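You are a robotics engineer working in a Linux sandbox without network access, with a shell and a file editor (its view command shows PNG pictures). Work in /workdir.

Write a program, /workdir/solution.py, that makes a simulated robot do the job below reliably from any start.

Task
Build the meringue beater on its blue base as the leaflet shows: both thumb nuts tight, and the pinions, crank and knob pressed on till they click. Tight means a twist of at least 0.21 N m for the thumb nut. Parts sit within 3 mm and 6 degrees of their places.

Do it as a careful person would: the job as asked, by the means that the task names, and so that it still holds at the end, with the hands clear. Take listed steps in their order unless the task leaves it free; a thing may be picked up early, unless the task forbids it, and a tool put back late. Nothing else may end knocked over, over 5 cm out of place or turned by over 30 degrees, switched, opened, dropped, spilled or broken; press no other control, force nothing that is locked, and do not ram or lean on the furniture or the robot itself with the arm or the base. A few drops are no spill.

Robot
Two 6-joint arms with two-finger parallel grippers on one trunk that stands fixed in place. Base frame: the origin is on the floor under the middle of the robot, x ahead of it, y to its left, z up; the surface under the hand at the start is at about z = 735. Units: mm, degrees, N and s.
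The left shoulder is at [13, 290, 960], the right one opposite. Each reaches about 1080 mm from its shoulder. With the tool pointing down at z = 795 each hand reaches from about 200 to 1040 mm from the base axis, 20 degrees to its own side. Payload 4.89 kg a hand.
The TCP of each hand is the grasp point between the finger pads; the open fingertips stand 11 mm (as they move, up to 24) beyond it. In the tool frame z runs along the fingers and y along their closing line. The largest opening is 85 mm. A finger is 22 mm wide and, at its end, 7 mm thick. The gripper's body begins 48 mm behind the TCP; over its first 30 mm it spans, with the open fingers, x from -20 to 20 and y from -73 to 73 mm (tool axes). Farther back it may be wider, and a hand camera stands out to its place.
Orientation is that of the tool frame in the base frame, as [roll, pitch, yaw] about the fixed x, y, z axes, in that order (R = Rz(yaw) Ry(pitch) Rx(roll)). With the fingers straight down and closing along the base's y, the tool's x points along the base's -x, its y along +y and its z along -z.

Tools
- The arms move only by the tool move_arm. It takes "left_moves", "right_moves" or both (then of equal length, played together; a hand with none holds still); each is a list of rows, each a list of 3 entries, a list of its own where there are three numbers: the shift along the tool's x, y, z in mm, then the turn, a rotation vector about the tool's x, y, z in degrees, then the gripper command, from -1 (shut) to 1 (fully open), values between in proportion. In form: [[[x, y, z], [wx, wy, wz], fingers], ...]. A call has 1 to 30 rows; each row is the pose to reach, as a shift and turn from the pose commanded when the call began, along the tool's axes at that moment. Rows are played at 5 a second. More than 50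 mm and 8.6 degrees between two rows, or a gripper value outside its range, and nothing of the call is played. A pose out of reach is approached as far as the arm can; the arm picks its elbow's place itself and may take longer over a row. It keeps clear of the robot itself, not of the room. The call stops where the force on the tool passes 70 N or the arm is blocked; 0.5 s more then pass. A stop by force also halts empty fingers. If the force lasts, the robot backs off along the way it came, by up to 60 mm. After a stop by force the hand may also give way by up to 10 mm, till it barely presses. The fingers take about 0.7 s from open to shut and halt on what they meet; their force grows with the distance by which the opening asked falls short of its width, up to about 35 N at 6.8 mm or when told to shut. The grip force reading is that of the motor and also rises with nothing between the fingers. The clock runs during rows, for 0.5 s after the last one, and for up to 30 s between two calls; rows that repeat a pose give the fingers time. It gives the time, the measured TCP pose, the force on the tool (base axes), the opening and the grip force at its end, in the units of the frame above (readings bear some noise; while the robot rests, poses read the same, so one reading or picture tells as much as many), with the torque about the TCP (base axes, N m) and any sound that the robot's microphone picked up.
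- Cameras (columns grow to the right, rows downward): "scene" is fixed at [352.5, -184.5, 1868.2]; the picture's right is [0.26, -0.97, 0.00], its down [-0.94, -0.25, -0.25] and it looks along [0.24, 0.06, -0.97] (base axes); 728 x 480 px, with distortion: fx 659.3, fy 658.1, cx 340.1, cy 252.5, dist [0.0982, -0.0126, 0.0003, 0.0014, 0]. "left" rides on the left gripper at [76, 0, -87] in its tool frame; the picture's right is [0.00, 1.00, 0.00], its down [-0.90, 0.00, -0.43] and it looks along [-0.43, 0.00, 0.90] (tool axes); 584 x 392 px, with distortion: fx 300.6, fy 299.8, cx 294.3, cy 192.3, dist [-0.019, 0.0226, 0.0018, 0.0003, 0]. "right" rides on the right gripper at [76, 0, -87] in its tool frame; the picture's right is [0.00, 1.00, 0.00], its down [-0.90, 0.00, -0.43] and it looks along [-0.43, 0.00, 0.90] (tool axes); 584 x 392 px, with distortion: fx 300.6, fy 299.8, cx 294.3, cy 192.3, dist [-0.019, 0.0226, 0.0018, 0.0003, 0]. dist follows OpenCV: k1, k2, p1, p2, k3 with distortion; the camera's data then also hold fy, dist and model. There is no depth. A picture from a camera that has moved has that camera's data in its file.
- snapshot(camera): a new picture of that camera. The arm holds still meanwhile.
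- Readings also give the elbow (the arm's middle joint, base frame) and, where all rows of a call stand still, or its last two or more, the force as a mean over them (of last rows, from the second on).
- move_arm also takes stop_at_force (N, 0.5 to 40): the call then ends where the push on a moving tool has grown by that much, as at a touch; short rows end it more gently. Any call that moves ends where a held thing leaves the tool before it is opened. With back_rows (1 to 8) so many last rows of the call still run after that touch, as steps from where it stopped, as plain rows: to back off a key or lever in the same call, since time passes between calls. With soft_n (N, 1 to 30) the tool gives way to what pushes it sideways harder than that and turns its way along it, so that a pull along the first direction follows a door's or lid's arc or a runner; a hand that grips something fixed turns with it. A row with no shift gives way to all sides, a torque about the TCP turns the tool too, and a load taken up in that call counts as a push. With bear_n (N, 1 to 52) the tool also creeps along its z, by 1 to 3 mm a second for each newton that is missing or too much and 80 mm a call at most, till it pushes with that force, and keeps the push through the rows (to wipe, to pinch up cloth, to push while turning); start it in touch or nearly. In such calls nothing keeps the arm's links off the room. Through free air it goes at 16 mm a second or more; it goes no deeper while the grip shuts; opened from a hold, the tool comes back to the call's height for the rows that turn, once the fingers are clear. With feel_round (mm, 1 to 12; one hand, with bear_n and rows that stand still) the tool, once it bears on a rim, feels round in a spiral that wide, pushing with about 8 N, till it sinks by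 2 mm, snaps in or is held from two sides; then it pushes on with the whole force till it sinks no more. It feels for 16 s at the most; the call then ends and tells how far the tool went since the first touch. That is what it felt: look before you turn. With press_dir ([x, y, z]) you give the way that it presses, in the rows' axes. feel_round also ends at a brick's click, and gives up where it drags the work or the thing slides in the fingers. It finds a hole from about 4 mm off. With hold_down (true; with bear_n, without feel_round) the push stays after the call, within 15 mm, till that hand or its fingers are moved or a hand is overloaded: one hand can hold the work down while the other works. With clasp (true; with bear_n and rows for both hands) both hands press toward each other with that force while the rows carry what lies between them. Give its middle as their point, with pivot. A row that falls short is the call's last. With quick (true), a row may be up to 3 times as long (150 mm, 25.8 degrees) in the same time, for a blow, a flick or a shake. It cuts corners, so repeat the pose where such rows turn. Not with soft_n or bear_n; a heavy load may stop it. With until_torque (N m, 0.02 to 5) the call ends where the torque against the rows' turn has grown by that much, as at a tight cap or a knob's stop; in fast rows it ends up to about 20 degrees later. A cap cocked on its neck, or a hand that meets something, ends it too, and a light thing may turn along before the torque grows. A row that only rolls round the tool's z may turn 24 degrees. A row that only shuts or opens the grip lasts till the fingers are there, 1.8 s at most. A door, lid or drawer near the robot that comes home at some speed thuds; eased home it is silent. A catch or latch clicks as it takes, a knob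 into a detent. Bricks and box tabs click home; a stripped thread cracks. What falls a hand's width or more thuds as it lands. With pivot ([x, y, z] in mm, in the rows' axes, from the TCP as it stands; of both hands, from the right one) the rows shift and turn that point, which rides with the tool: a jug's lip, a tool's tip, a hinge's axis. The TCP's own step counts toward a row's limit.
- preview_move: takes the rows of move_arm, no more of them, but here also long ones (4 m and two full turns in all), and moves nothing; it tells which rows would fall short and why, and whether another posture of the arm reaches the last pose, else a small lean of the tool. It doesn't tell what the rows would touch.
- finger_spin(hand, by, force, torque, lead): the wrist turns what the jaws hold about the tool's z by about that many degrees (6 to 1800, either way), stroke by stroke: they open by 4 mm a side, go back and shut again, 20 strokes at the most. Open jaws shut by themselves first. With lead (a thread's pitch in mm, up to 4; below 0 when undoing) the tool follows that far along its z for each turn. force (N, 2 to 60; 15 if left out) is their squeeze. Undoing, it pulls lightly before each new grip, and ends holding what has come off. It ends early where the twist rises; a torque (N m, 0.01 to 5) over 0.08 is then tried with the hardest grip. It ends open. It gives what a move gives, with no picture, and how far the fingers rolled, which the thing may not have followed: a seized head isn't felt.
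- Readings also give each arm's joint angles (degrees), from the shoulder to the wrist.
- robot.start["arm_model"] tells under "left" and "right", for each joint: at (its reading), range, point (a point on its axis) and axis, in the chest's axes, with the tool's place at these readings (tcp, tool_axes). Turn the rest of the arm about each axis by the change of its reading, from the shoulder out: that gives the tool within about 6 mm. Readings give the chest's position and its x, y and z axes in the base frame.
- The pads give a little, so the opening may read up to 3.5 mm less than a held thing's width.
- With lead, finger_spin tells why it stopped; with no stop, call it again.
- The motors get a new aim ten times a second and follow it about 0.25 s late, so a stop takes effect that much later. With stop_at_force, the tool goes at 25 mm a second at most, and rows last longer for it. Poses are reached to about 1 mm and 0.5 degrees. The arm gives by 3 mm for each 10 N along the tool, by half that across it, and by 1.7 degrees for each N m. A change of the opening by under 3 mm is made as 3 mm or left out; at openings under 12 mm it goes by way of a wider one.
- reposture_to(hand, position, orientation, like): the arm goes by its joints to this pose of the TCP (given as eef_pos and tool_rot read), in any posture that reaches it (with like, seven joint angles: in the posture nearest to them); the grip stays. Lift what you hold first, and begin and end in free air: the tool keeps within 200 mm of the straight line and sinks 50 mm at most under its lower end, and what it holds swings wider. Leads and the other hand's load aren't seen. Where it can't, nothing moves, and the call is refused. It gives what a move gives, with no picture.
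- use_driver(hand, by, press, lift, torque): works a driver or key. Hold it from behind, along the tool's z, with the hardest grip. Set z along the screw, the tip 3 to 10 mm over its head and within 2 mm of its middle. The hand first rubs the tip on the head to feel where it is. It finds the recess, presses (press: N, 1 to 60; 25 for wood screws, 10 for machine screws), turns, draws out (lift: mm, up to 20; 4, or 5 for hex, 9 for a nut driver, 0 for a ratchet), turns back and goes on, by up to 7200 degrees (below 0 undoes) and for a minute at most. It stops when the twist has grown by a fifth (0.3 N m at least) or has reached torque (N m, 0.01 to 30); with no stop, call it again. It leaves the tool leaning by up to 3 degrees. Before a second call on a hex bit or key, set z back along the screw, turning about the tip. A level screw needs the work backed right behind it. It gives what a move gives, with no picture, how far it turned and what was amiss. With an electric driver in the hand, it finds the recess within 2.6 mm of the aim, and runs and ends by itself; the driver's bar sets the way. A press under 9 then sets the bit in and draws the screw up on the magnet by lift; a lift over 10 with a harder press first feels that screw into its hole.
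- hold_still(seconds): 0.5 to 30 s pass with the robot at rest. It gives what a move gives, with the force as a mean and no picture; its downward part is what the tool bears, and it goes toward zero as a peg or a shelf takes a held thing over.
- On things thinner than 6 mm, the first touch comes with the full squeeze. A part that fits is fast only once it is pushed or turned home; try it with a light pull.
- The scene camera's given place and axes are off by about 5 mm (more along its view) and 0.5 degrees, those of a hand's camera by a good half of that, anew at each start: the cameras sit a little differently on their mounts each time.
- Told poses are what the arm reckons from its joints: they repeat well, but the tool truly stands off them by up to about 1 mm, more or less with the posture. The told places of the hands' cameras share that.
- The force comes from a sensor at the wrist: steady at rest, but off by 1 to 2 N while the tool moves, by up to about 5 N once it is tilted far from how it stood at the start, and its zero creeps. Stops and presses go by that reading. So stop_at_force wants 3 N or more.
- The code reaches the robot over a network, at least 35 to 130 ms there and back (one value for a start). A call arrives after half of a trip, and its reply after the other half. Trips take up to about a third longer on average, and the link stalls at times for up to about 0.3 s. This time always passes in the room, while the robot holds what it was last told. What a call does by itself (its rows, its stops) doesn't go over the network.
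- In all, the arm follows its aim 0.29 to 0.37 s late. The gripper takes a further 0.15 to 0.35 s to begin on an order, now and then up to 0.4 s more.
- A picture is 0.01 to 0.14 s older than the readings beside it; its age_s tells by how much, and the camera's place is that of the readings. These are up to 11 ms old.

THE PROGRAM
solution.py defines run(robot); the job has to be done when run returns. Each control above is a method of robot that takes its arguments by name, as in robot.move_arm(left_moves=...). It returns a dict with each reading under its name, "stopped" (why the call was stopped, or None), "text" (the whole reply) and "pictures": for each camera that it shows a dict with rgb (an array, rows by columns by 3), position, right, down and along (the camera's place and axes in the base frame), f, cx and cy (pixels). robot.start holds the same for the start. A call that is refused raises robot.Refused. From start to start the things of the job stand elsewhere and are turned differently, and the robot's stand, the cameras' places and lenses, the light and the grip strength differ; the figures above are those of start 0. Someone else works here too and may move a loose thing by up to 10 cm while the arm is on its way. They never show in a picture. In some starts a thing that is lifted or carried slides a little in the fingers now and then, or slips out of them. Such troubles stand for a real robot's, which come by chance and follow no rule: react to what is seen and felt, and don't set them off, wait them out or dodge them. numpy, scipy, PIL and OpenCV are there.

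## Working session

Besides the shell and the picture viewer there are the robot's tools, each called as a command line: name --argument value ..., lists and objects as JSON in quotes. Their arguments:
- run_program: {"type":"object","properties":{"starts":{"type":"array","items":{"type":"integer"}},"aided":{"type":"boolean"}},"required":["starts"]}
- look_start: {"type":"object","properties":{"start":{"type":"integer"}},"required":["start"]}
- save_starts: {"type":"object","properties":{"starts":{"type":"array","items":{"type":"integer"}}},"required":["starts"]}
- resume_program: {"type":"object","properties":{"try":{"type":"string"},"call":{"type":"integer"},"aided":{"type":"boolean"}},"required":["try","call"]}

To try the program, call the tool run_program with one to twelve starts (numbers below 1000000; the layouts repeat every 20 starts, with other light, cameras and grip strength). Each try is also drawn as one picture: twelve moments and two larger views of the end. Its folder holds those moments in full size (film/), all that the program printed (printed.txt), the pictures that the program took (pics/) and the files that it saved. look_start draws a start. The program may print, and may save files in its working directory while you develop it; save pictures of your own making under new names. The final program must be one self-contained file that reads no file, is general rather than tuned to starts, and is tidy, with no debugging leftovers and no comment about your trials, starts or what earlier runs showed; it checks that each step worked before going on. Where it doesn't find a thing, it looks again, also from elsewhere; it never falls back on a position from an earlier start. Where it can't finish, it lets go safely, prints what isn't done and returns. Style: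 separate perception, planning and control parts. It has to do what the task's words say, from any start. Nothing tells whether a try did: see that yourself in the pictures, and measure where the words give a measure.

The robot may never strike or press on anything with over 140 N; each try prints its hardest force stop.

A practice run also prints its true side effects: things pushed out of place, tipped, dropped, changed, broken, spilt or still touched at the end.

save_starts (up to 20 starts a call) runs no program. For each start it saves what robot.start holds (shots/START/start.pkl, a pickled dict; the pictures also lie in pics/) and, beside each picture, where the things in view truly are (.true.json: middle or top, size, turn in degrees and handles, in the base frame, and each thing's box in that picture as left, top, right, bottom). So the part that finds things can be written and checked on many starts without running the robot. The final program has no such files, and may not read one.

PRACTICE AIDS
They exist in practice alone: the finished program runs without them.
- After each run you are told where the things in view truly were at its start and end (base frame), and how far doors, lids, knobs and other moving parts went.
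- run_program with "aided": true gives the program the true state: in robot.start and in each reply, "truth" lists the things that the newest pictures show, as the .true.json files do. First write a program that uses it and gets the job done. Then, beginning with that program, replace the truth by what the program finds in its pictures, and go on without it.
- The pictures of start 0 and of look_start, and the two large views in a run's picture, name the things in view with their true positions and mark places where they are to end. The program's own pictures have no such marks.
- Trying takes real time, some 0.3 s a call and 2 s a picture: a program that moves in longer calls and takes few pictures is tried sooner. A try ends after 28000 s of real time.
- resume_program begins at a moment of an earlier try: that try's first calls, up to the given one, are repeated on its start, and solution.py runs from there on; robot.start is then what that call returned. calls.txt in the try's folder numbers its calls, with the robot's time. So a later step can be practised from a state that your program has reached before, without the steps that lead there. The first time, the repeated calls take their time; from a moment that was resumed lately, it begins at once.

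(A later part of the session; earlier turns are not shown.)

View /workdir/tmp/a.png

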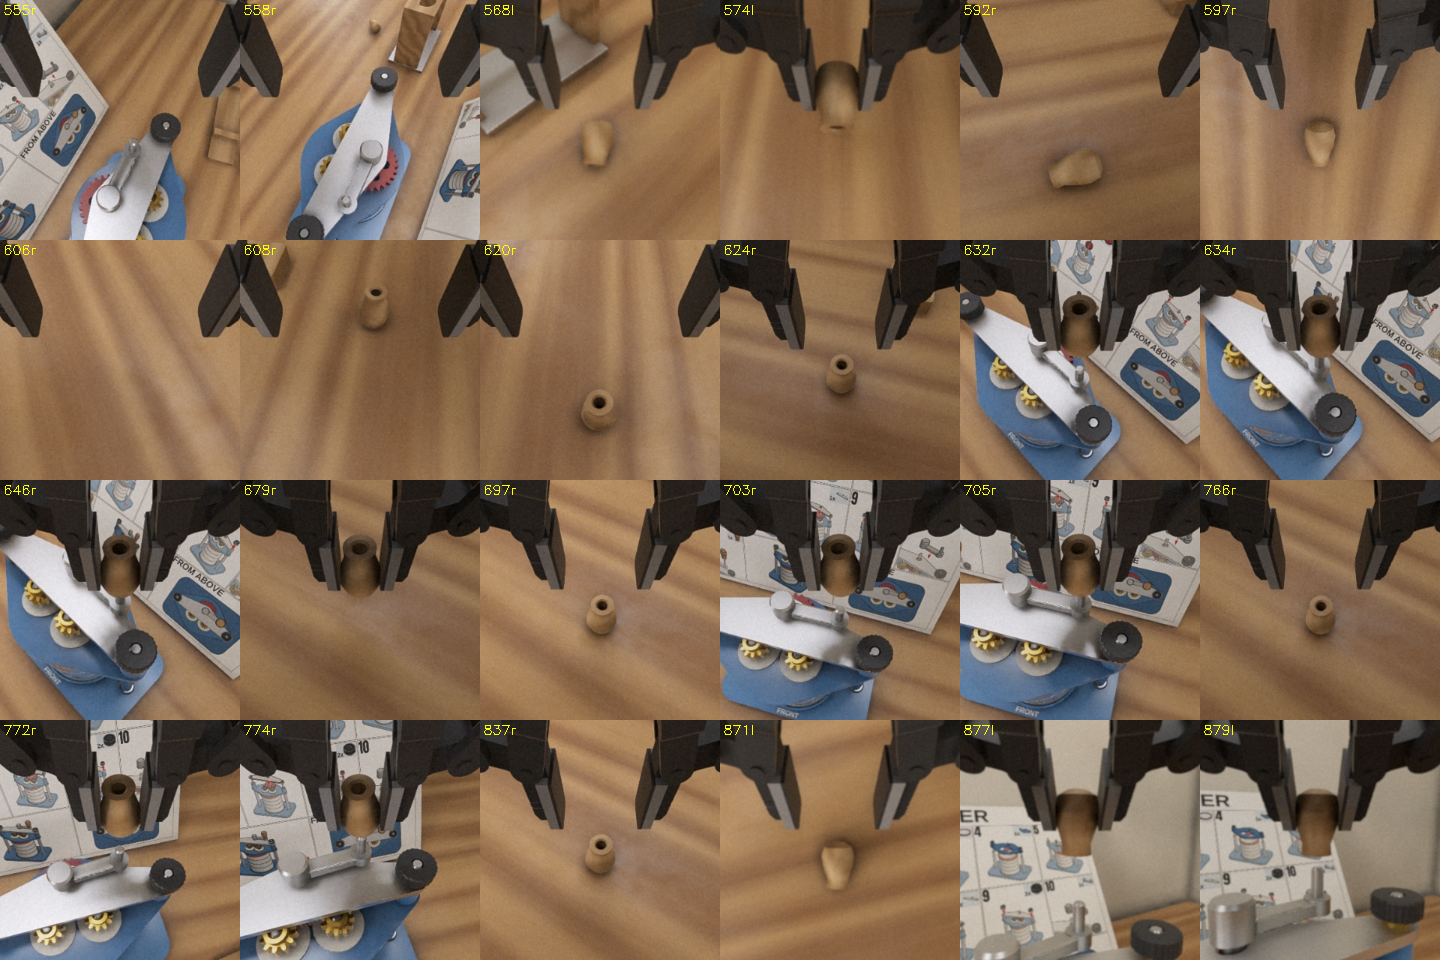

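```bash
cd /workdir; cat src/20_parts.py
```

```text
# ----------------------------------------------------------------------------
# The things of the job. A part's frame has its origin under its axis, with z
# up, x along the line of the posts and y toward the back as it sits in the
# finished beater.
# ----------------------------------------------------------------------------

BENCH_Z = 735.0
PLATE_Z, DECK_Z = 14.8, 140.5       # the tops of the base's plate and of the deck
POST_X = 82.0
WHISK_X, WHISK_Y = 21.0, -12.0
GEAR_Y = 19.7
CRANK_THROW = 48.0
RACK_HOLE_X = 34.0
PAD_WIDTH, PAD_LENGTH, PAD_THICKNESS = 22.0, 37.5, 7.5
FULL_OPENING = 85.2


def fingertip(opening):
    """How far the fingertips stand beyond the TCP."""
    return float(np.interp(opening, [0, 10, 21, 32, 43, 54, 64, 75, 85.3],
                           [24.1, 24.4, 24.2, 23.4, 22.1, 20.2, 17.8, 14.6, 10.9]))


@dataclass(eq=False)
class Grip:
    """A way to hold a part."""
    held: np.ndarray        # the part's pose in the tool frame
    point: tuple            # of the part, between the pads
    width: float
    opening: float          # of the jaws on the way in and out
    lean: float             # of the tool, from the part's axis
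    risk: float

    def spun(self, held):
        """The same grip on a round part that is turned about its axis."""
        return replace(self, held=held, point=apply(inverse(held) @ self.held, self.point))

    def cramped(self):
        """Forms of it for where there is little room: barely open, or with the edges of the pads."""
        return [replace(self, held=shift(x) @ self.held, opening=self.width + 7, risk=self.risk + 8)
                for x in (0, 6, -6)]


def grips(point, width, depths, closing=90.0, room=16.0, flips=(0,), risk=0.0, aside=0.0, axis=np.eye(4)):
    """Grips on a point of a part. depths: for each lean, how far the point lies inside the fingertips.
    aside: how far it lies toward a leaning pad's lower corner. axis: turns the direction from which the leans count."""
    result = []
    for flip, (lean, depth) in product(flips, depths.items()):
        for signed in sorted({lean, -lean}):
            tool = shift(*point) @ axis @ turn(z=closing - 90 + flip) @ turn(y=180 + signed)
            tool = tool @ shift(np.sign(signed) * aside, 0, depth - fingertip(width))
            result.append(Grip(inverse(tool), point, width, min(width + room, FULL_OPENING), lean, risk))
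    return result


def pressing(height, y=0, opening=0):
    """The fingertips, upright on a part's top."""
    return grips((0, y, height), opening, {0: 0}, room=0)[0]


@dataclass(eq=False)
class Rest:
    """A way in which a part stays on the bench."""
    pose: np.ndarray        # above a point of the bench
    level: float            # the height at which its colour shows
    period: float = 360.0   # it looks the same after this turn; 0 where it is round
    risk: float = None      # of setting it down this way; None where that is never done
    depth: float = 1.0      # how far above `level` it adds to the coloured patch
    tips: tuple = (0,)      # it falls into this rest when let go at these angles about its x axis
    backdrop: float = 0.0   # known things up to this height may show behind it
    contrast: float = 1.0   # how much its colour counts against it where it shows round it
    patch: Shape = None     # what shows its colour, where not all of it does


@dataclass(eq=False)
class Kind:
    name: str
    shape: Shape
    colour: str
    rests: list
    sure: float             # the score from which a sighting of it is believed
    count: int = 1
    round: bool = False
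    grips: list = field(default_factory=list)
    tumbles: list = field(default_factory=list)     # further rests, which it takes only by a fall
    turning: list = field(default_factory=list)     # further grips, good only for turning it over
    marks: dict = field(default_factory=dict)       # points just under its skin whose colours tell which way up it is
    drag: Grip = None                               # how it is slid away from where it cannot be taken
    leniency: float = 0.88                          # the share of `sure` that is enough in a close look

    @cached_property
    def landings(self):
        """All rests that a fall may end in: on the bench, on the base's plate or on the deck."""
        least = 0 if self.colour in ('blue', 'rough') else PLATE_Z
        return [replace(rest, pose=shift(z=floor) @ rest.pose, level=rest.level + floor, backdrop=max(floor, least) + 6)
                for rest in self.rests + self.tumbles for floor in (0, PLATE_Z, DECK_Z)
                if apply(rest.pose, self.shape.skin)[:, 2].min() + floor > -3]


def lying(shape, roll):
    """The pose in which a shape rests on the bench once it is turned by `roll`."""
    x, y, _ = apply(roll, shape.middle)
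    return shift(-x, -y, -apply(roll, shape.skin)[:, 2].min()) @ roll


def teeth(count, root, tip):
    middle = (root + tip) / 2
    tooth = np.array([(root, -1.58), (middle, -1.58), (tip, -0.8), (tip, 0.8), (middle, 1.58), (root, 1.58)])
    return np.vstack([tooth @ turn(z=360 * k / count)[:2, :2].T for k in range(count)])


def base_kind():
    shape = Shape(3.0).extruded(hull(*[(i * 80, j * 40, 26) for i in (1, -1) for j in (1, -1)]), 3, PLATE_Z)
    shape.turned([(52.4, 14.8), (55, 14.8), (55, 20.6), (52.4, 20.6)], rims=(1, 2, 3), sides=False)
    for x in (POST_X, -POST_X):
        shape.turned([(0, 14.8), (10, 14.8), (9, 20.7), (6.9, 20.7), (6.9, 132), (3.9, 132), (3.9, 186.8),
                      (2.8, 188), (0, 188)], rims=(1, 2, 4, 6), x=x)
    by_post = [grip for x, closing in product((POST_X, -POST_X), range(0, 180, 15))
               for grip in grips((x, 0, 42), 13.8, {44: 6}, closing, flips=(0, 180))]
    return Kind('base', shape, 'blue', [Rest(pose(), 14, 180)], 1.15, grips=by_post)


def jar_kind():
    shape = Shape(3.0).turned([(0, 0), (49.5, 0), (50, 112), (47.5, 112), (47, 4), (0, 4)], sides=False)
    hoops = Shape()
    for z in (30.6, 55.6, 81.7, 110.5):
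        shape.line(circle(0, 0, 49.5), z)
        hoops.turned(rectangle(47.5, z - 1.5, 50, z + 1.5))
    return Kind('jar', shape, 'glass', [Rest(pose(), 110.5, 0, 0, patch=hoops)], 0.52, round=True,
                grips=grips((0, 48.1, 100), 4, {0: 14, 15: 14, 30: 14}, room=22, flips=(0, 180)),
                tumbles=[Rest(lying(shape, turn(y=90)), 97.5, depth=3, patch=hoops)],
                turning=grips((0, 47, 100), 6, {45: 12}, room=20, flips=(0, 180)))


def seal_kind():
    shape = Shape(2.5).turned([(45.5, 7), (50.5, 7), (50.5, 0), (53, 0), (53, 12), (45.5, 12)],
                              rims=(0, 3, 4, 5))
    return Kind('seal', shape, 'red', [Rest(pose(), 11, 0, 0, tips=(0, 70))], 1.05, round=True,
                grips=grips((0, 48.6, 9), 8.8, {0: 6.5, 15: 4.5}, room=13, flips=(0, 180)),
                tumbles=[Rest(lying(shape, turn(y=180)), 8, 0)],
                turning=grips((0, 48.6, 2), 8.8, {125: -2}, room=16, flips=(0, 180)))


def deck_kind():
    outline = hull((POST_X, 0, 13), (-POST_X, 0, 13), (0, 0, 56.5))
    shape = Shape(2.5).extruded(outline, 0, 8, [(x, WHISK_Y, 17.5) for x in (WHISK_X, -WHISK_X)])
    for x in (POST_X, -POST_X):
        shape.turned([(5.7, 8), (10.5, 8), (10.5, 34), (5.7, 34)], rims=(1, 2, 3), x=x)
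    shape.turned([(5.2, 8), (8.3, 8), (8.3, 18), (5.2, 18)], rims=(1, 2, 3), y=GEAR_Y)
    return Kind('deck', shape, 'blue', [Rest(pose(), 7, risk=0)], 1.15,
                grips=grips((0, WHISK_Y, 4), 14.5, {0: 2.5}, closing=0, room=9, flips=(0, 180))
                + grips((0, GEAR_Y, 14), 16.6, {0: 4.5, 20: 1}, flips=(0, 180), risk=6))


def whisk_kind():
    shape = Shape(1.5).turned([(0, 0), (6, 1), (13, 14), (15, 27), (13.7, 39), (3, 68), (0, 68)], sides=False)
    stem = [(0, 68), (2.5, 68), (2.5, 107.5), (15.3, 107.5), (16.6, 109), (16.6, 115.5), (20.1, 115.5),
            (20.1, 118.3), (7, 118.3), (7, 123.3), (4, 123.3), (4, 138.6), (2.8, 140), (0, 140)]
    shape.turned(stem, rims=(3, 6, 7, 8, 9, 11))
    rests = [Rest(pose(), 117, 0, 15), Rest(lying(shape, turn(y=86.7)), 20, risk=1),
             Rest(lying(shape, turn(y=93)), 24)]
    overhanging = Rest(shift(z=6) @ turn(y=100) @ shift(z=-70), 0, depth=10, patch=Shape().turned(stem))
    return Kind('whisk', shape, 'grey', rests, 0.95, 2, True,
                grips((0, 0, 132), 8, {0: 7, 15: 6, 30: 3.8, 42: 1.9})
                + grips((0, 0, 88), 5, {87: 12, 107: 11}, risk=1), [overhanging])


def pinion_kind():
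    outline = teeth(11, 7.7, 12.35)
    shape = Shape(0.8).extruded(outline, 0, 10, [(0, 0, 4.7)])
    shape.ribs = np.array([(x, y, z) for x, y in outline[norm(outline) > 12] for z in np.arange(0.4, 10, 0.8)])
    shape.turned([(4.7, 10), (8, 10), (8, 16), (4.7, 16)], rims=(2, 3))
    tumbles = [Rest(lying(shape, turn(y=180)), 15, 360 / 11),
               Rest(shift(z=-1.5) @ lying(shape, turn(y=90)), 6, risk=1, depth=14),
               Rest(shift(z=-1.4) @ lying(shape, turn(y=111)), 6, depth=14)]
    return Kind('pinion', shape, 'yellow', [Rest(pose(), 9, 360 / 11, 0, tips=(0, 20))], 0.6, 2, True,
                grips((0, 0, 7), 21, {0: 5, 15: 4, 30: 3.1, 42: 2.4}, aside=5.5), tumbles,
                grips((0, 0, 6), 21, {65: 0.5}) + grips((0, 0, 5), 21, {90: 5, 135: 2.5}))


def gear_kind():
    holes = [(x, y, 4.5) for x, y in circle(0, 0, 15.47, 6)]
    shape = Shape(1.2).extruded(teeth(30, 25.25, 28.9), 15.4, 24.2, holes)
    shape.turned([(0, 0), (4, 0), (4, 15.4), (0, 15.4)])
    shape.turned([(0, 24.2), (5.5, 24.2), (5.5, 41.6), (3.53, 42.6), (3.53, 55), (2.5, 56), (0, 56)], rims=(1, 2, 4))
    rests = [Rest(pose(), 23, 60, 8), Rest(lying(shape, turn(y=31.8)), 8, risk=2, depth=26),
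             Rest(lying(shape, turn(y=129)), 6, depth=42)]
    return Kind('gear', shape, 'red', rests, 0.6, round=True,
                grips=grips((0, 0, 35), 11, {0: 8.5, 15: 6, 30: 3.8}) + grips((0, 0, 41), 11, {85: 10}, risk=2),
                turning=grips((0, 0, 19.8), 54.5, {0: 4, 32: 6, 72: 5, 88: 5}))


def bridge_kind():
    outline = hull((POST_X, 0, 12.1), (-POST_X, 0, 12.1), (0, GEAR_Y, 15.8))
    shape = Shape(2.0).extruded(outline, 0, 6, [(POST_X, 0, 5.75), (-POST_X, 0, 5.75), (0, GEAR_Y, 6.4)])
    by_arm = [grip for side in (1, -1) for x, y, width, skew in ((45, 5.2, 38, 8), (88, 0, 25.4, 0))
              for grip in grips((side * x, y, 3), width, {0: 1.8}, 90 - side * skew, 12, (0, 180), risk=x / 10)]
    slanted = [grip for side in (1, -1)
               for grip in grips((side * 72, 1.4, 3), 28.2, {55: 2.3}, 90 - side * 8, 12, (0, 180), risk=12, aside=10)
               if side * grip.held[2, 0] < 0]
    return Kind('bridge', shape, 'grey', [Rest(shift(z=16), 21), Rest(pose(), 5, risk=0)], 1.25,
                grips=grips((0, 11.7, 3), 47.6, {0: 5, 15: 3}, flips=(0, 180))
                + grips((0, 11.7, 3), 47.6, {0: 1.8}, flips=(0, 180), risk=2),
                turning=by_arm + slanted, drag=pressing(6, y=6))


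def nut_kind():
    shape = Shape(1.0).turned([(3.9, 0), (7, 0), (7, 6), (13.8, 6), (13.8, 15.2), (13, 16), (3.9, 16)], rims=(3, 4, 6))
    tumbles = [Rest(lying(shape, turn(y=180)), 9, 0), Rest(lying(shape, turn(y=90)), 8, risk=1, depth=16),
               Rest(lying(shape, turn(y=40)), 6, depth=16)]
    marks = {'yellow': rings((5.5, 0.7), (6.3, 3)), 'grey': rings((6, 15.3), (11, 15.3), (10.5, 6.7), (13.1, 11))}
    return Kind('nut', shape, 'grey', [Rest(pose(), 15, 0, 0)], 1.15, 2, True,
                grips((0, 0, 11), 27.6, {0: 8, 15: 6, 30: 4}), tumbles,
                grips((0, 0, 11), 27.6, {45: 2.5, 90: 6}) + grips((0, 0, 6), 27.6, {135: 1.5}), marks)


def crank_kind():
    shape = Shape(1.0).turned([(4.4, 0), (10, 0), (10, 19), (8.6, 20), (0, 20)], rims=(0, 1, 2))
    shape.extruded(rectangle(8.7, -5.1, CRANK_THROW - 6.2, 5.1), 0, 7.8)
    shape.turned([(0, 0), (8, 0), (8, 9), (2.4, 9), (2.4, 26), (0, 26)], rims=(1, 2, 4), x=CRANK_THROW)
    sides = [Rest(lying(shape, turn(x=90 * s) @ turn(z=-2.4 * s)), 10, risk=1) for s in (1, -1)]
    upright = grips((0, 0, 11), 20, {0: 8.5, 15: 6}, flips=(0, 180))
    slanted = grips((0, 0, 21.3), 20, {70: 4.8}, closing=0, room=12, flips=(0, 180), risk=1)
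    endwise = [grip for side in (90, -90)
               for grip in grips((0, 0, 10), 20, {0: 7.5, 22: 4}, flips=(0, 180), risk=1, axis=turn(x=side))]
    inverted = Rest(shift(z=-1) @ lying(shape, turn(y=189)), 18, risk=2, depth=6)
    turning = (grips((23, 0, 4.5), 66, {90: 4, 127: 1}, closing=0, room=14, flips=(0, 180), aside=2.5)
               + grips((0, 0, 9), 20, {171: 4}, flips=(0, 180)))
    return Kind('crank', shape, 'grey', sides + [Rest(pose(), 7, risk=0, tips=(0, 22, -22))], 1.2,
                grips=upright + slanted + endwise, tumbles=[inverted], turning=turning, leniency=0.72)


def knob_kind():
    shape = Shape(1.0).turned([(3, 0), (8.3, 0), (8, 5.8), (11.65, 18), (12.5, 25), (10.5, 32.1), (5, 35.3), (0, 36)],
                              rims=(0, 1, 5))
    depths = {0: 12, 20: 9, 40: 4.6, 55: 6.5, 62: 6.5, 68: 8.3, 75: 8, 82: 10, 93: 9, 105: 7}
    return Kind('knob', shape, 'rough', [Rest(lying(shape, turn(y=81.5)), 13, risk=1), Rest(pose(), 25, 0, 3)],
                0.9, round=True, grips=grips((0, 0, 24), 25, depths))


def rack_kind():
    shape = Shape(4.0).extruded(rectangle(-67.5, -38, 67.5, 38), 0, 7)
    shape.extruded(rectangle(-67.5, -26, 67.5, 26), 122, 130, [(x, 0, 17.7) for x in (RACK_HOLE_X, -RACK_HOLE_X)])
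    for x in (-67.5, 60.5):
        shape.extruded(rectangle(x, -26, x + 7, 26), 7, 122, edges=False, corners=True)
    return Kind('rack', shape, 'grey', [Rest(pose(), 6, 180)], 0.95)


def block_kind():
    shape = Shape(2.0).extruded(rectangle(-23, -23, 23, 23), 0, 18, [(0, 0, 4.5)])
    return Kind('block', shape, 'wood', [Rest(pose(), 17, 90)], 1.15)


def bridge_rest_kind():
    shape = Shape(3.0).extruded(rectangle(-104, -15, 104, 27), 0, 5)
    for x in (-61, 49):
        shape.extruded(rectangle(x, -15, x + 12, 27), 5, 16)
    return Kind('bridge rest', shape, 'wood', [], np.inf)


def leaflet_kind():
    shape = Shape(8.0).extruded(rectangle(-210.5, 0, 210.5, 300), -3, 0)
    return Kind('leaflet', shape, 'foreign', [Rest(shift(z=4.5) @ turn(x=60), 4, depth=250, contrast=0.55)], 1.3)


BASE, JAR, SEAL, DECK, WHISK = base_kind(), jar_kind(), seal_kind(), deck_kind(), whisk_kind()
PINION, GEAR, BRIDGE, NUT = pinion_kind(), gear_kind(), bridge_kind(), nut_kind()
CRANK, KNOB, RACK, BLOCK = crank_kind(), knob_kind(), rack_kind(), block_kind()
BRIDGE_REST, LEAFLET = bridge_rest_kind(), leaflet_kind()


@dataclass(eq=False)
class Body:
    """A thing and where it is believed to be."""
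    kind: Kind
    pose: np.ndarray
    built_in: bool = False

    @property
    def middle(self):
        return apply(self.pose, self.kind.shape.middle)

    @property
    def loose(self):
        """Whether it is a part that still waits to be built in."""
        return bool(self.kind.grips) and not self.built_in

    def distance(self, points, reach=np.inf):
        return self.kind.shape.distance(apply(inverse(self.pose), points), reach)


@dataclass(eq=False)
class Step:
    """One part of the leaflet."""
    name: str
    kind: Kind
    seat: tuple             # of the part's origin, in the frame of the base
    rise: float             # this far above its seat it is still free of the beater
    slack: float = 2.5      # this far above its seat it may come to rest when lowered
    host: str = None        # the earlier part that it is centred on, where not the base
    probe: bool = False     # it would swing in the fingers if dragged, so it is tried at several spots instead
    bed: Grip = None        # how it is pushed down, where it fits snugly
    press: Grip = None      # how it is pressed till it clicks
    screw: Grip = None      # how it is screwed tight


STEPS = [
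    Step('jar', JAR, (0, 0, 15), 12),
    Step('seal', SEAL, (0, 0, 120), 14, 8, 'jar', bed=pressing(12, opening=FULL_OPENING)),
    Step('deck', DECK, (0, 0, 132), 63),
    Step('left whisk', WHISK, (-WHISK_X, WHISK_Y, 24.5), 123, 3, 'deck'),
    Step('right whisk', WHISK, (WHISK_X, WHISK_Y, 24.5), 123, 3, 'deck'),
    Step('left pinion', PINION, (-WHISK_X, WHISK_Y, 148), 23, 5, 'left whisk', press=pressing(16)),
    Step('right pinion', PINION, (WHISK_X, WHISK_Y, 148), 23, 5, 'right whisk', press=pressing(16)),
    Step('drive gear', GEAR, (0, GEAR_Y, 134), 23, 3, 'deck'),
    Step('bridge', BRIDGE, (0, 0, 166), 31, 3),
    Step('left thumb nut', NUT, (-POST_X, 0, 172), 23, 11, screw=NUT.grips[0]),
    Step('right thumb nut', NUT, (POST_X, 0, 172), 23, 11, screw=NUT.grips[0]),
    Step('crank', CRANK, (0, GEAR_Y, 176), 21, 7, 'bridge', press=pressing(20)),
    Step('knob', KNOB, (CRANK_THROW, GEAR_Y, 185), 24, 8, 'crank', probe=True, press=pressing(36)),
]
STEP_NAMED = {step.name: step for step in STEPS}


def finger_blocks(opening):
    """The corners, in the tool frame, of convex blocks that make up the fingers."""
    y, tip = opening / 2, fingertip(opening)
    pad = rectangle(y, tip - PAD_LENGTH, y + PAD_THICKNESS, tip)
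    bone = rectangle(y + 6, tip - 40, y + 14, tip - 6)
    links = [(y - 1, tip - 42), (y + 14, tip - 37), (y + 34, tip - 45), (y / 2 + 54, -66), (y / 2 - 1, -66)]
    return [np.array([(x, side * u, v) for u, v in outline for x in (-half, half)])
            for outline, half in ((pad, PAD_WIDTH / 2), (bone, 8), (links, 19)) for side in (1, -1)]
```

```bash
cd /workdir && cat src/45_moves.py
```

```text
# ----------------------------------------------------------------------------
# Planning, part 2: which hand takes a part how, and where it is set down between
# ----------------------------------------------------------------------------

REGRIP_COST = 7.0
TURNOVER_ATTEMPTS = 6
AWKWARD = 8.0               # the cost of a stance with hardly any room or reach to spare


@dataclass(eq=False)
class Spot:
    """A pose for a part, and the height from which it is lowered there."""
    pose: np.ndarray
    rise: float = 20.0
    seat: bool = False
    risk: float = 0.0
    settled: np.ndarray = None      # the pose that it falls into, where that is another one
    margin: float = 0.3             # the fingers stay this far above the bench; more where they have to come back


@dataclass(eq=False)
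class Move:
    """One carry of a part."""
    cost: float
    body: Body
    arm: Arm
    grip: Grip
    pick: np.ndarray
    spot: Spot


def cheapest(moves):
    return min((move for move in moves if move and np.isfinite(move.cost)), key=lambda move: move.cost, default=None)


def stance(scene, arm, body, spot, grip, ignore=()):
    """The cost and the tool pose of the best way to hold a part at a spot, or (inf, None)."""
    spins = np.arange(0, 360, 15) if body.kind.round or grip.width == 0 else (0,)
    tools = np.array([spot.pose @ turn(z=spin) for spin in spins]) @ inverse(grip.held)
    lifted = [shift(z=spot.rise * t) @ tools for t in (0.5, 1)]
    usable = arm.reaches(arm.coordinates(tools)) & arm.reaches(arm.coordinates(lifted[1])) & (tools[:, 2, 2] < -0.4)
    tools, lifted = tools[usable], [poses[usable] for poses in lifted]
    if not len(tools):
        return np.inf, None
    ignore = [body, *ignore]
    ways = [(tools @ shift(z=-back), grip.opening) for back in (STRAIGHT / 2, STRAIGHT)]
    ways += [(arm.nearest(tools @ shift(z=-back)), grip.opening) for back in (2 * STRAIGHT, BACK_OFF)]
    ways += [(tools @ shift(z=fingertip(grip.width) - fingertip(grip.opening)), grip.opening), (tools, grip.width)]
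    ways += [(poses, grip.width) for poses in lifted]
    found = np.array([gaps(scene, arm, poses, opening, ignore) for poses, opening in ways])
    things, bench = found[:, 0].min(0), found[:, 1].min(0)
    costs = (arm.effort(arm.coordinates(lifted[1])) + np.degrees(np.arccos(-tools[:, 2, 2].clip(-1, 1))) / 25
             + 8 * np.maximum(1 - things / 14, 0) ** 2 + np.maximum(1 - things / FAR, 0) + distrust(scene, tools))
    costs[(things < 0.5) | (bench < spot.margin)] = np.inf
    if not np.isfinite(costs).any():
        return np.inf, None
    return costs.min() + spot.seat * grip.lean / 12, tools[costs.argmin()]


def lifts_freely(scene, body, ignore=()):
    """Whether no loose part lies on a body, or stands where it would be brushed on the way up."""
    heights = np.r_[6, 12, np.arange(20, 150, 8)]
    points = spread(np.array([shift(z=height) for height in heights]), load_balls(body.kind, body.pose))
    others = [b for b in scene.bodies if b is not body and b not in ignore and b.loose]
    return (gaps_to(others, points, np.zeros(points.shape[1])) > np.where(heights < 20, 0, 4)).all()


def free_places(scene, body, count=3):
    """Roomy points of the bench, within easy reach of both hands and apart from each other."""
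    grid = np.array([(x, y, BENCH_Z) for x in np.arange(360, 900, 20.0) for y in np.arange(-420, 421, 20.0)])
    columns = grid[:, None] + np.outer([4, 12, 20, 50, 120], UP)
    room = scene.bench.to_edge(grid) - 30
    for other in scene.bodies:
        if other is not body:
            room = np.minimum(room, other.distance(columns.reshape(-1, 3)).reshape(len(grid), -1).min(1))
    low, high = body.kind.shape.bounds
    room = room - (high - low)[:2].max() / 2
    merit = np.where(room > 25, np.minimum(room, 90) - 0.12 * norm(grid[:, :2] - (560, 0)), -np.inf)
    places = []
    while len(places) < count and np.isfinite(merit.max()):
        places.append(grid[merit.argmax()])
        merit[norm(grid - places[-1]) < 150] = -np.inf
    return places


def bench_spots(scene, body):
    """Where and how a part could be set down to be taken anew."""
    spots, shape = [], body.kind.shape
    tumbles = body.kind.tumbles if body.kind in scene.fallen else []
    rests = [rest for rest in body.kind.rests + tumbles if rest.risk is not None]
    for place, rest, angle in product(free_places(scene, body), rests, (0, 90, 180, 270)):
        for tip in rest.tips:
            if angle and body.kind.round and tilt(rest.pose) + abs(tip) < 10:
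                continue
            settled = shift(*place) @ turn(z=angle) @ rest.pose
            raised = shift(z=-apply(turn(x=tip), shape.skin)[:, 2].min()) @ turn(x=tip)
            spots.append(Spot(settled @ raised, risk=rest.risk, settled=settled if tip else None, margin=0.7))
    return spots


def next_move(scene, arms, body, seat, aside=False, ignore=()):
    """The first carry of the cheapest series that brings a part to its seat, or None.
    With `aside`, that first carry ends on the bench."""
    if not lifts_freely(scene, body, ignore):
        return None
    kind, here = body.kind, Spot(body.pose)
    holds = list(product(arms, kind.grips + (kind.turning if kind in scene.fallen else [])))

    def table(spot):
        return np.array([np.inf if spot.seat and grip not in kind.grips
                         else stance(scene, arm, body, spot, grip, ignore)[0] + grip.risk / 2 for arm, grip in holds])

    if table(here).min() > AWKWARD:
        holds += [(arm, form) for arm, grip in product(arms, kind.grips + kind.turning) for form in grip.cramped()
                  if np.isfinite(stance(scene, arm, body, here, form, ignore)[0])]
    picks = table(here)
    if not np.isfinite(picks).any():
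        return None
    spots, tables, onward = [seat], [table(seat)], np.zeros(1)
    if aside or (picks + tables[0]).min() > REGRIP_COST + 4:
        spots += bench_spots(scene, body)
        tables += [table(spot) for spot in spots[1:]]
        leaving = [t if spot.settled is None else table(Spot(spot.settled)) for t, spot in zip(tables, spots)]
        carries = (np.array(leaving)[:, None] + np.array(tables)).min(2)
        carries += np.array([REGRIP_COST + spot.risk for spot in spots])[:, None]
        onward = np.r_[0, np.full(len(spots) - 1, 1000.0 if aside else np.inf)]
        for _ in range(3):
            onward = np.minimum(onward, (carries + onward).min(1))
        if aside:
            onward[0] = np.inf
    costs = picks + np.array(tables) + onward[:, None]
    if not np.isfinite(costs).any():
        return None
    spot, hold = np.unravel_index(costs.argmin(), costs.shape)
    arm, grip = holds[hold]
    return Move(costs.min(), body, arm, grip, stance(scene, arm, body, here, grip, ignore)[1], spots[spot])


def blocker(scene, arms, body, seat):
    """The loose part that has to be moved before this one can be brought to its seat, or None."""
    near = [other for other in scene.bodies if other is not body and other.loose]
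    near.sort(key=lambda other: other.distance(apply(body.pose, body.kind.shape.skin)).min())
    for count in range(1, 4):
        if next_move(scene, arms, body, seat, ignore=near[:count]):
            return near[count - 1]
    return None


def move_aside(scene, arms, body):
    """A carry that takes a part to a free place on the bench, or None."""
    step = next(step for step in STEPS if step.kind is body.kind)
    return next_move(scene, arms, body, Spot(scene.base.pose @ shift(*step.seat), step.rise, seat=True), aside=True)


def plan_drag(scene, arms, body):
    """A slide of a flat part, under the shut fingertips, to a place with room round it; or None."""
    others, moves = [other for other in scene.bodies if other is not body], []
    for arm in arms if body.kind.drag else ():
        cost, tool = stance(scene, arm, body, Spot(body.pose), body.kind.drag)
        for distance, angle in product((30, 50, 80, 120), range(0, 360, 20)) if tool is not None else ():
            path = np.array([shift(*apply(turn(z=angle), (way, 0, 0))) for way in np.linspace(0, distance, 13)])
            points = spread(path, load_balls(body.kind, body.pose))
            free = gaps_to(others, points, np.zeros(points.shape[1]))
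            if (free.min() > min(free[0], 3) - 0.5 and free[-1] > 15 and scene.bench.to_edge(points).min() > 30
                    and gaps(scene, arm, path @ tool, 0, [body])[0].min() > 1):
                moves.append(Move(cost + distance / 20 - min(free[-1], 40) / 5, body, arm, body.kind.drag, tool,
                                  Spot(path[-1] @ body.pose, rise=0)))
    return cheapest(moves)


def plan_turnover(scene, arms, body):
    """The next carry toward leaning the bridge on one end, its other face uppermost; or None.
    As the hand sinks on, that end slides away and the other one swivels between the pads."""
    def cost(spot):
        return min(stance(scene, arm, body, spot, grip)[0] for arm, grip in product(arms, BRIDGE.turning))

    flats = [shift(*place) @ turn(z=angle) for place, angle in product(free_places(scene, body), range(0, 360, 30))]
    leanings = [shift(-22 * side) @ lying(BRIDGE.shape, turn(y=240 * side)) for side in (1, -1)]
    return cheapest(next_move(scene, arms, body, min((Spot(T @ leaning, settled=T) for T in flats), key=cost))
                    for leaning in leanings if flats)


def plan_step(scene, arms, step):
    """The next carry toward a step of the leaflet, or None."""
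    seat = Spot(scene.seat(step), step.rise, seat=True)
    parts = [body for body in scene.all(step.kind) if body.loose]
    blockers = filter(None, (blocker(scene, arms, body, seat) for body in parts))
    overturned = step.kind is BRIDGE and scene.bridge_overturned and len(scene.shunned) < TURNOVER_ATTEMPTS
    return (cheapest(plan_turnover(scene, arms, body) for body in parts if overturned)
            or cheapest(next_move(scene, arms, body, seat) for body in parts)
            or cheapest(move_aside(scene, arms, body) for body in blockers)
            or cheapest(plan_drag(scene, arms, body) for body in parts))


def hemmed_in(scene, arms):
    """The parts that would be hard to take once the beater has grown beside them."""
    result = []
    for body in scene.bodies:
        turns = [index for index, step in enumerate(STEPS) if step.kind is body.kind]
        if turns and norm((body.middle - scene.base.middle)[:2]) < 220:
            later = copy(scene)
            later.bodies = [other for other in scene.bodies if not other.loose]
            later.bodies += [Body(step.kind, scene.base.pose @ shift(*step.seat)) for step in STEPS[:turns[-1]]]
            if all(stance(later, arm, body, Spot(body.pose), grip)[0] > AWKWARD
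                   for arm, grip in product(arms, body.kind.grips)):
                result.append(body)
    return result


def out_of_reach(arms, base):
    """How far the base's pose puts the farthest press or turn beyond the reach of an upright hand."""
    tools = np.array([base @ shift(*step.seat) @ shift(z=step.rise + 2) @ inverse(grip.held)
                      for step in STEPS for grip in (step.press, step.screw) if grip])
    return np.min([norm(arm.coordinates(tools)[:, 1:3]) - arm.STRETCH for arm in arms], axis=0).max()


def tow_goal(scene, arms):
    """The nearest pose of the base in which all of the beater is within reach."""
    for distance, angle in product(range(4, 150, 2), (0, 15, -15, 30, -30, 45, -45)):
        goal = shift(*apply(turn(z=angle), (-distance, 0, 0))) @ scene.base.pose
        if out_of_reach(arms, goal) < -4:
            break
    return goal


def plan_tow(scene, arms, goal):
    """A pull on the post that is farthest from its place at the goal, or on the leading one; or None."""
    base, moves = scene.base, []
    for arm, grip in product(arms, BASE.grips):
        post, tool = apply(base.pose, grip.point), base.pose @ inverse(grip.held)
        way = (apply(goal, grip.point) - post) * (1, 1, 0)
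        spot = Spot(shift(*way) @ base.pose, rise=0)
        if norm(way) > 3.5 and gaps(scene, arm, tool[None], grip.opening)[0] > 2:
            cost = sum(stance(scene, arm, base, end, grip, scene.beater)[0] for end in (Spot(base.pose), spot))
            merit = norm(way) + 0.1 * (post - base.middle) @ unit(way) + 8 * abs(tool[:3, 1] @ unit(way))
            moves.append(Move(cost - merit, base, arm, grip, tool, spot))
    return cheapest(moves)


def plan_hold(scene, arms, step, choice):
    """The best of the given grips on a part that is on the beater, with its arm and tool pose; or None."""
    body, moves = scene.built[step.name], []
    spot = Spot(shift(*body.pose[:3, 3]) @ turn(z=heading(body.pose)), rise=5, seat=True)
    for arm, grip in product(arms, choice):
        cost, tool = stance(scene, arm, body, spot, grip, [scene.built.get(step.host)])
        moves.append(Move(cost + grip.risk, body, arm, grip, tool, spot))
    return cheapest(moves)
```

```bash
cd /workdir && cat src/37_scene.py src/36_fallen.py
```

```text
# ----------------------------------------------------------------------------
# Perception, part 4: keeping track of where everything is
# ----------------------------------------------------------------------------

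SEARCH_ORDER = (LEAFLET, BASE, DECK, RACK, SEAL, GEAR, BRIDGE, JAR, NUT, PINION, WHISK, CRANK, BLOCK, KNOB)
MOVED_BY = 110.0            # someone may move a thing this far


class Scene:
    """What is believed about the bench and the things on it."""

    def __init__(self):
        self.bench = Bench(*WHOLE_AREA)
        self.bodies = []
        self.built = {}             # the body that fills each step so far
        self.beater_lost = False
        self.floor = BENCH_Z        # the height that the arms stay above
        self.shunned = []           # tool poses at which something has just gone wrong
        self.fallen = set()         # the kinds of which a part has fallen
        self.bridge = None          # as last known, even while it is lost
        self.bridge_overturned = False

    def all(self, kind):
        return [body for body in self.bodies if body.kind is kind]

    def lacks(self, kind):
        return len(self.all(kind)) < kind.count

    def others(self, body):
        carrier = BRIDGE_REST if body.kind is BRIDGE else None
        return [other for other in self.bodies if other is not body and other.kind is not carrier]

    @property
    def base(self):
        return self.all(BASE)[0]

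    @property
    def beater(self):
        return [self.base, *self.built.values()]

    def unknown_height(self):
        """The height of the tallest thing that has not been found."""
        return max([kind.shape.bounds[1][2] for kind in (BASE, JAR, WHISK, RACK) if self.lacks(kind)] + [0])

    def put(self, body, T):
        """Notes that a body has been seen on the bench at T."""
        if body.kind is BRIDGE:
            self.follow_bridge(body, T)
        body.pose, body.built_in = T, body.kind is BASE
        if body not in self.bodies:
            self.bodies.append(body)

    def follow_bridge(self, body, T):
        """Keeps track of the rest under the bridge, and of the face that is up. The faces look alike,
        but so long a part hardly swings round in a fall: where it seems to have, it has rolled over."""
        if BRIDGE in self.fallen:
            self.bridge_overturned ^= bool(T[:3, 0] @ self.bridge.pose[:3, 0] < 0)
        elif T[2, 3] > BENCH_Z + 10:
            self.bodies = [other for other in self.bodies if other.kind is not BRIDGE_REST]
            self.bodies.append(Body(BRIDGE_REST, T @ shift(z=-16)))
        self.bridge = body

    def surer_than(self, kind):
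        """The bodies that cannot be a lacking thing of this kind, mistaken for a less distinct part."""
        later = () if kind in self.fallen else SEARCH_ORDER[SEARCH_ORDER.index(kind) + 1:]
        return [body for body in self.bodies if not (body.loose and body.kind in later)]

    def discover(self, body, T):
        """Notes a new body at T, and forgets what it has been mistaken for."""
        self.put(body, T)
        surer = self.surer_than(body.kind)
        self.bodies = [other for other in self.bodies if other in surer or not overlaps(other, [body])]

    def drop(self, body):
        """Notes that a body has fallen, with a first guess at its pose."""
        rest = max(body.kind.rests, key=lambda rest: rest.pose[2, :3] @ body.pose[2, :3])
        self.fallen.add(body.kind)
        self.put(body, shift(*body.middle[:2], BENCH_Z) @ turn(z=heading(body.pose)) @ rest.pose)

    def forget(self, body):
        if body.loose:
            self.bodies.remove(body)

    def build_in(self, step, body):
        body.built_in, self.built[step.name] = True, body

    def take_out(self, step):
        self.built.pop(step.name).built_in = False

    def move_beater(self, motion):
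        for body in self.beater:
            body.pose = motion @ body.pose

    def seat(self, step):
        """The pose that a step's part has in the beater as it stands."""
        T = self.base.pose @ shift(*step.seat)
        if step.host:
            T[:2, 3] = apply(self.built[step.host].pose, np.subtract(step.seat, STEP_NAMED[step.host].seat))[:2]
        return T

    def overview(self, pictures, low, high, known):
        """The pictures laid over an area, with the known bodies left out."""
        low = np.clip(low, self.bench.low, self.bench.high - MOVED_BY)
        overview = Overview(pictures, low, np.clip(high, low + MOVED_BY, self.bench.high))
        if not self.lacks(LEAFLET):
            overview.confine(self.bench)
        for body in known:
            overview.hide(body)
        return overview

    def detect(self, overview, kind, others):
        return (detect_fallen if kind in self.fallen else detect)(overview, kind, others)


def find_near(scene, body, pictures, others):
    """The pose at which the pictures show a body on the bench near its last place, or None."""
    for reach in body.kind.shape.size / 2 + np.array([MOVED_BY, 30]):
        overview = scene.overview(pictures, body.middle[:2] - reach, body.middle[:2] + reach, others)
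        for score, T in scene.detect(overview, body.kind, others):
            if score >= body.kind.leniency * body.kind.sure and not overlaps(Body(body.kind, T), others):
                return T
    return None


def refit_loose(scene, body, picture, earlier):
    """The small motion that brings a loose body onto a new picture, or None if it is not there."""
    kind, others = body.kind, scene.others(body)
    motion = fit([body], [picture] + earlier, resting_freedom(kind, body.pose), others)
    T = motion @ body.pose
    T = fit([Body(kind, T)], [picture], np.array([0.5, 0.5, 0.5, 0.1, 0.1, 0.5]), others, (3, 2, 1.5)) @ T
    return motion if support(kind, T, [picture], others) > support(kind, body.pose, earlier, others) / 2 else None


def track_beater(scene, pictures, enough=0.3):
    """Fits the beater to the pictures. Returns whether enough of its edges show that it is there."""
    base = scene.base
    scene.move_beater(shift(*base.pose[:2, 3], BENCH_Z) @ turn(z=heading(base.pose)) @ inverse(base.pose))
    loose = [body for body in scene.bodies if body not in scene.beater]
    firm = [body for body in scene.beater if body.kind in (BASE, DECK, BRIDGE)]
    rest = [body for body in scene.bodies if body not in firm]
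    motion = fit(firm, pictures, np.array([2, 2, 0.6, 0.05, 0.05, 1.5]), rest, reaches=(6, 4, 3, 2, 1.5, 1.5))
    moved = [Body(body.kind, motion @ body.pose) for body in scene.beater]
    backing = max(support(body.kind, body.pose, pictures, [b for b in moved if b is not body] + loose)
                  for body in moved if body.kind in (BASE, DECK, BRIDGE, NUT))
    if backing >= enough:
        scene.move_beater(motion)
    return backing >= enough


def find_beater(scene, pictures):
    """Finds the beater anew after it has been moved. Returns whether that worked."""
    base = scene.base
    loose = [body for body in scene.bodies if body not in scene.beater]
    reach = MOVED_BY + base.kind.shape.size / 2
    overview = scene.overview(pictures, base.middle[:2] - reach, base.middle[:2] + reach, loose)
    for _, T in detect(overview, BASE, loose)[:3]:
        turned = heading(T) - heading(base.pose)
        motion = T @ turn(z=wrap(turned, 180) - turned) @ inverse(base.pose)
        scene.move_beater(motion)
        if track_beater(scene, pictures, 0.4):
            return True
        scene.move_beater(inverse(motion))
    return False


def refit_built(scene, body, pictures, freedom):
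    """The pose that the pictures give for a part in the beater."""
    others, T = scene.others(body), body.pose
    centre = apply(T, (0, 0, 118 if body.kind is WHISK else body.kind.shape.middle[2]))
    if body.kind.round and body.kind.rests[0].period:
        T = search(body.kind, T, pictures, others, 1.5, np.arange(0, body.kind.rests[0].period, 3))[0]
    return fit([Body(body.kind, T)], pictures, freedom, others, centre=centre) @ T


def refit_host(scene, step, pictures):
    """Fits the part on which a step's part is centred, taking it to stand level on its own seat."""
    body = scene.built[step.host]
    body.pose = shift(*body.pose[:2, 3], scene.seat(STEP_NAMED[step.host])[2, 3]) @ turn(z=heading(body.pose))
    if body.kind is CRANK and len(pictures) > 1:
        body.pose = search(CRANK, body.pose, pictures, scene.others(body), 1.5, spins=np.arange(0, 360, 3))[0]
    body.pose = refit_built(scene, body, pictures, np.array([1, 1, 0.3, 0.3, 0.3, 6 if body.kind is CRANK else 0.5]))


def find_seat(scene, step, pictures):
    """Brings the beater, and in it the place for a step's part, up to date. Returns whether it is there."""
    before = scene.seat(step)
    if not track_beater(scene, pictures):
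        return False
    if step.host and step.name not in scene.built:
        refit_host(scene, step, pictures)
    change, sight = (scene.seat(step) - before)[:3, 3], unit(before[:3, 3] - pictures[0].eye)
    if len(pictures) == 1 and sight[2] > -0.7 and norm(change) < 4:     # one flat view tells little about distance
        scene.move_beater(shift(*(-(change @ sight) * sight)))
    return True


def shows_built(scene, step, pictures):
    """Whether the pictures show a step's part on the beater. Where they do, its pose is brought up to date."""
    body = scene.built[step.name]
    before, body.pose = body.pose, refit_built(scene, body, pictures, np.array([1, 1, 2, 1, 1, 2]))
    others = scene.others(body)
    if min(support(body.kind, body.pose, pictures, others), colour_share(body.kind, body.pose, pictures, others)) > 0.2:
        return True
    body.pose = before
    return False


def sits_well(scene, step, slack):
    """Whether a step's part is in its place, at most `slack` too high."""
    T = scene.built[step.name].pose
    x, y, z = (T - scene.seat(step))[:3, 3]
    return np.hypot(x, y) < 4 and -4.5 < z < slack and tilt(T) < 6


def seen_in_hand(picture, kind, held, grip_point):
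    """The pose in the tool frame of a held part. It changes only where the picture clearly shows
    that the part has slid or swung between the pads."""
    T, across = picture.tool @ held, picture.tool[:3, 1]
    centre, down = apply(T, grip_point), -unit(UP - across * across[2])
    slides = np.array([a * down + b * np.cross(down, across) for a in np.arange(-3, 10.1, 0.5) for b in range(-5, 6)])
    far = [shift(*(way * down)) @ T for way in (12, 18)]
    swung = [about(centre, turn(*(angle * across))) @ T for angle in (-20, -14, -9, -5, 5, 9, 14, 20)]
    options = [(support(kind, T, [picture]) + 0.08, T)]
    for poses, play, doubt in (([T], (0.05, 0.01), 0), (far, (1.0, 0.5), 0.08), (swung, (0.05, 1.5), 0.15)):
        guesses = []
        for guess in poses:
            scores = edge_scores(picture, kind, guess, (), slides, 0.8, 300)[0] - 0.01 * norm(slides)
            guesses.append((scores.max(), shift(*slides[scores.argmax()]) @ guess))
        guess = max(guesses, key=lambda option: option[0])[1]
        fitted = fit([Body(kind, guess)], [picture], np.array([0.8, 0.2, 0.8, *play, 0.05]),
                     reaches=(3, 2, 1.5, 1.5), axes=picture.tool[:3, :3], centre=centre) @ guess
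        if apply(inverse(picture.tool) @ fitted, kind.shape.skin)[:, 2].min() < fingertip(picture.opening):
            options.append((support(kind, fitted, [picture]) - doubt, fitted))
    return inverse(picture.tool) @ max(options, key=lambda option: option[0])[1]
# ----------------------------------------------------------------------------
# Perception, part 3: finding a part that has fallen
# ----------------------------------------------------------------------------


def coloured_points(overview, kind, others):
    """Points of the space over an overview, outside the known bodies, that show a kind's colour."""
    spans = [np.arange(0, length, 5.0) for length in (*(4 * CELL * overview.blocks), 200)]
    points = np.stack(np.meshgrid(*spans), -1).reshape(len(spans[1]), -1, 3) + (*overview.corner, BENCH_Z + 3)
    points = points[overview.colour_at(kind.colour, points) > 0.4]
    for other in others:
        points = points[other.distance(points, 2) > 2]
    return points


def coloured_poses(overview, kind, points):
    """Distinct poses, the best first, in which a thing's skin shows its colour; climbed to from random ones."""
    random, shape = np.random.default_rng(0), kind.shape
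    skin = shape.skin[random.permutation(len(shape.skin))[:70]] - shape.middle

    def scores(turns, middles):
        placed = middles[:, None] + skin @ turns.transpose(0, 2, 1)
        return (overview.colour_at(kind.colour, placed) - (placed[..., 2] < BENCH_Z - 2)).mean(1)

    turns = Rotation.from_quat(random.normal(size=(6000, 4))).as_matrix()
    middles = random.choice(points, 6000) - (turns @ random.choice(skin, 6000)[..., None])[..., 0]
    best = np.argsort(-scores(turns, middles))[:120]
    for stride in shape.size * np.geomspace(0.12, 0.015, 9):
        steps = random.normal(size=(2, 120, 30, 3)) * (np.arange(30) > 0)[:, None] * stride
        turns = Rotation.from_rotvec(steps[0].reshape(-1, 3) * 2.5 / shape.size).as_matrix() @ turns[best].repeat(30, 0)
        middles = middles[best].repeat(30, 0) + steps[1].reshape(-1, 3) / 2
        found = scores(turns, middles)
        best = found.reshape(120, 30).argmax(1) + 30 * np.arange(120)
    poses, axes = [], slice(2 if kind.round else 0, 3)
    for index in sorted(best, key=lambda index: -found[index]):
        T = pose(middles[index], turns[index])
        if all(norm((T - kept)[:3, 3]) > shape.size / 4 or np.abs((T - kept)[:3, axes]).max() > 0.2 for kept in poses):
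            poses.append(T)
    return [T @ shift(*-shape.middle) for T in poses]


def slanted(kind, T):
    """A pose, and those near it in which the thing lies aslant, with one side on something else."""
    low, high = kind.shape.bounds
    x, y = np.degrees(np.arcsin(np.minimum(15 / (high - low)[1::-1], 0.4)))
    floor = apply(T, kind.shape.skin)[:, 2].min()
    floor = floor if floor > BENCH_Z + 2 * PLATE_Z else BENCH_Z
    poses = [T @ about(kind.shape.middle, turn(*angles)) for angles in ((x, 0), (-x, 0), (0, y), (0, -y))]
    return [T] + [shift(z=floor - apply(guess, kind.shape.skin)[:, 2].min()) @ guess for guess in poses]


def fit_freely(kind, T, pictures, others):
    """The support and the pose near T that fit the pictures best. The support is docked for the freedom of
    the fit, the more so the smaller the thing is, and where nothing is known to hold it up."""
    T = search(kind, T, pictures, others, 6)[0]
    T = fit([Body(kind, T)], pictures, np.array([4, 4, 5, 5, 5, 6]), others, (6, 4, 3, 2, 1.5, 1.5)) @ T
    skin = apply(T, kind.shape.skin)
    held_up = any(other.distance(skin, 3).min() < 2.5 for other in others)
    impossible = skin[:, 2].min() < BENCH_Z - 2 or overlaps(Body(kind, T), others)
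    return support(kind, T, pictures, others) - (3 if held_up else 10) / kind.shape.size - impossible, T


def best_fit(kind, fits, pictures, others):
    """Of supports and poses, the likeness, support and pose that edges and colours bear out best."""
    return max(((likeness(kind, T, pictures, others), backing, T) for backing, T in fits),
               key=lambda option: option[0] / 2 + option[1])


def detect_anyhow(overview, kind, others):
    """The score and pose of a thing of this kind in any pose at all, if its edges clearly bear that out."""
    points = coloured_points(overview, kind, others)
    guesses = [(T, nearest_pictures(overview.pictures, Body(kind, T), others))
               for T in (coloured_poses(overview, kind, points)[:12] if len(points) else ())]
    fits = [fit_freely(kind, T, pictures, others) for T, pictures in guesses if len(pictures) > 1]
    colour, backing, T = best_fit(kind, fits, overview.pictures, others) if fits else (0, 0, None)
    return [(colour + backing, T)] if backing > 0.38 else []


def borne(body, others):
    """Whether a body rests on the bench, or on or by a part of the beater."""
    floor = apply(body.pose, body.kind.shape.skin)[:, 2].min()
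    under = np.array([[*body.middle[:2], floor - 3]])
    return floor < BENCH_Z + 2 or any(other.distance(under)[0] < body.kind.shape.size / 4
                                      for other in others if other.built_in)


def detect_landed(overview, kind, others):
    """Scores and poses of things that lie any way up on the bench or the beater, flat or aslant."""
    rough = [(score, Body(kind, T), rest) for rest in kind.landings for score, T in candidates(overview, kind, rest, 4)]
    rough = [item for item in rough if borne(item[1], others)]
    found = []
    while rough and len(found) < 4:
        score, first, _ = max(rough, key=lambda item: item[0])
        here = [item for item in rough if norm(item[1].middle - first.middle) < 10 + kind.shape.size / 3]
        rough = [item for item in rough if item not in here and item[0] > 0.25 * score]
        pictures = nearest_pictures(overview.pictures, first, others)
        if pictures:
            fits = [settle(kind, body.pose, pictures, others, *doubts(kind, rest))
                    for _, body, rest in sorted(here, key=lambda item: -item[0])[:9]]
            fits = sorted(fits, key=lambda option: option[0] + likeness(kind, option[1], pictures, others) / 2)[-2:]
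            fits += [fit_freely(kind, guess, pictures, others) for _, T in fits for guess in slanted(kind, T)]
            colour, backing, T = best_fit(kind, fits, pictures, others)
            backing = min(backing, support(kind, T, nearest_pictures(overview.pictures, Body(kind, T), others), others))
            found.append((min(score + 0.2 * bool(kind.marks), colour + 0.2, 6 * backing) + backing, T))
    return found


def detect_fallen(overview, kind, others):
    """Scores and poses, the best first, of things of a kind that has fallen."""
    found = [(score, T) for score, T in detect_landed(overview, kind, others) if not overlaps(Body(kind, T), others)]
    if kind.colour not in ('glass', 'rough') and all(score < kind.sure + 0.2 for score, _ in found):
        found += detect_anyhow(overview, kind, others)
    return sorted(found, key=lambda item: -item[0])
```

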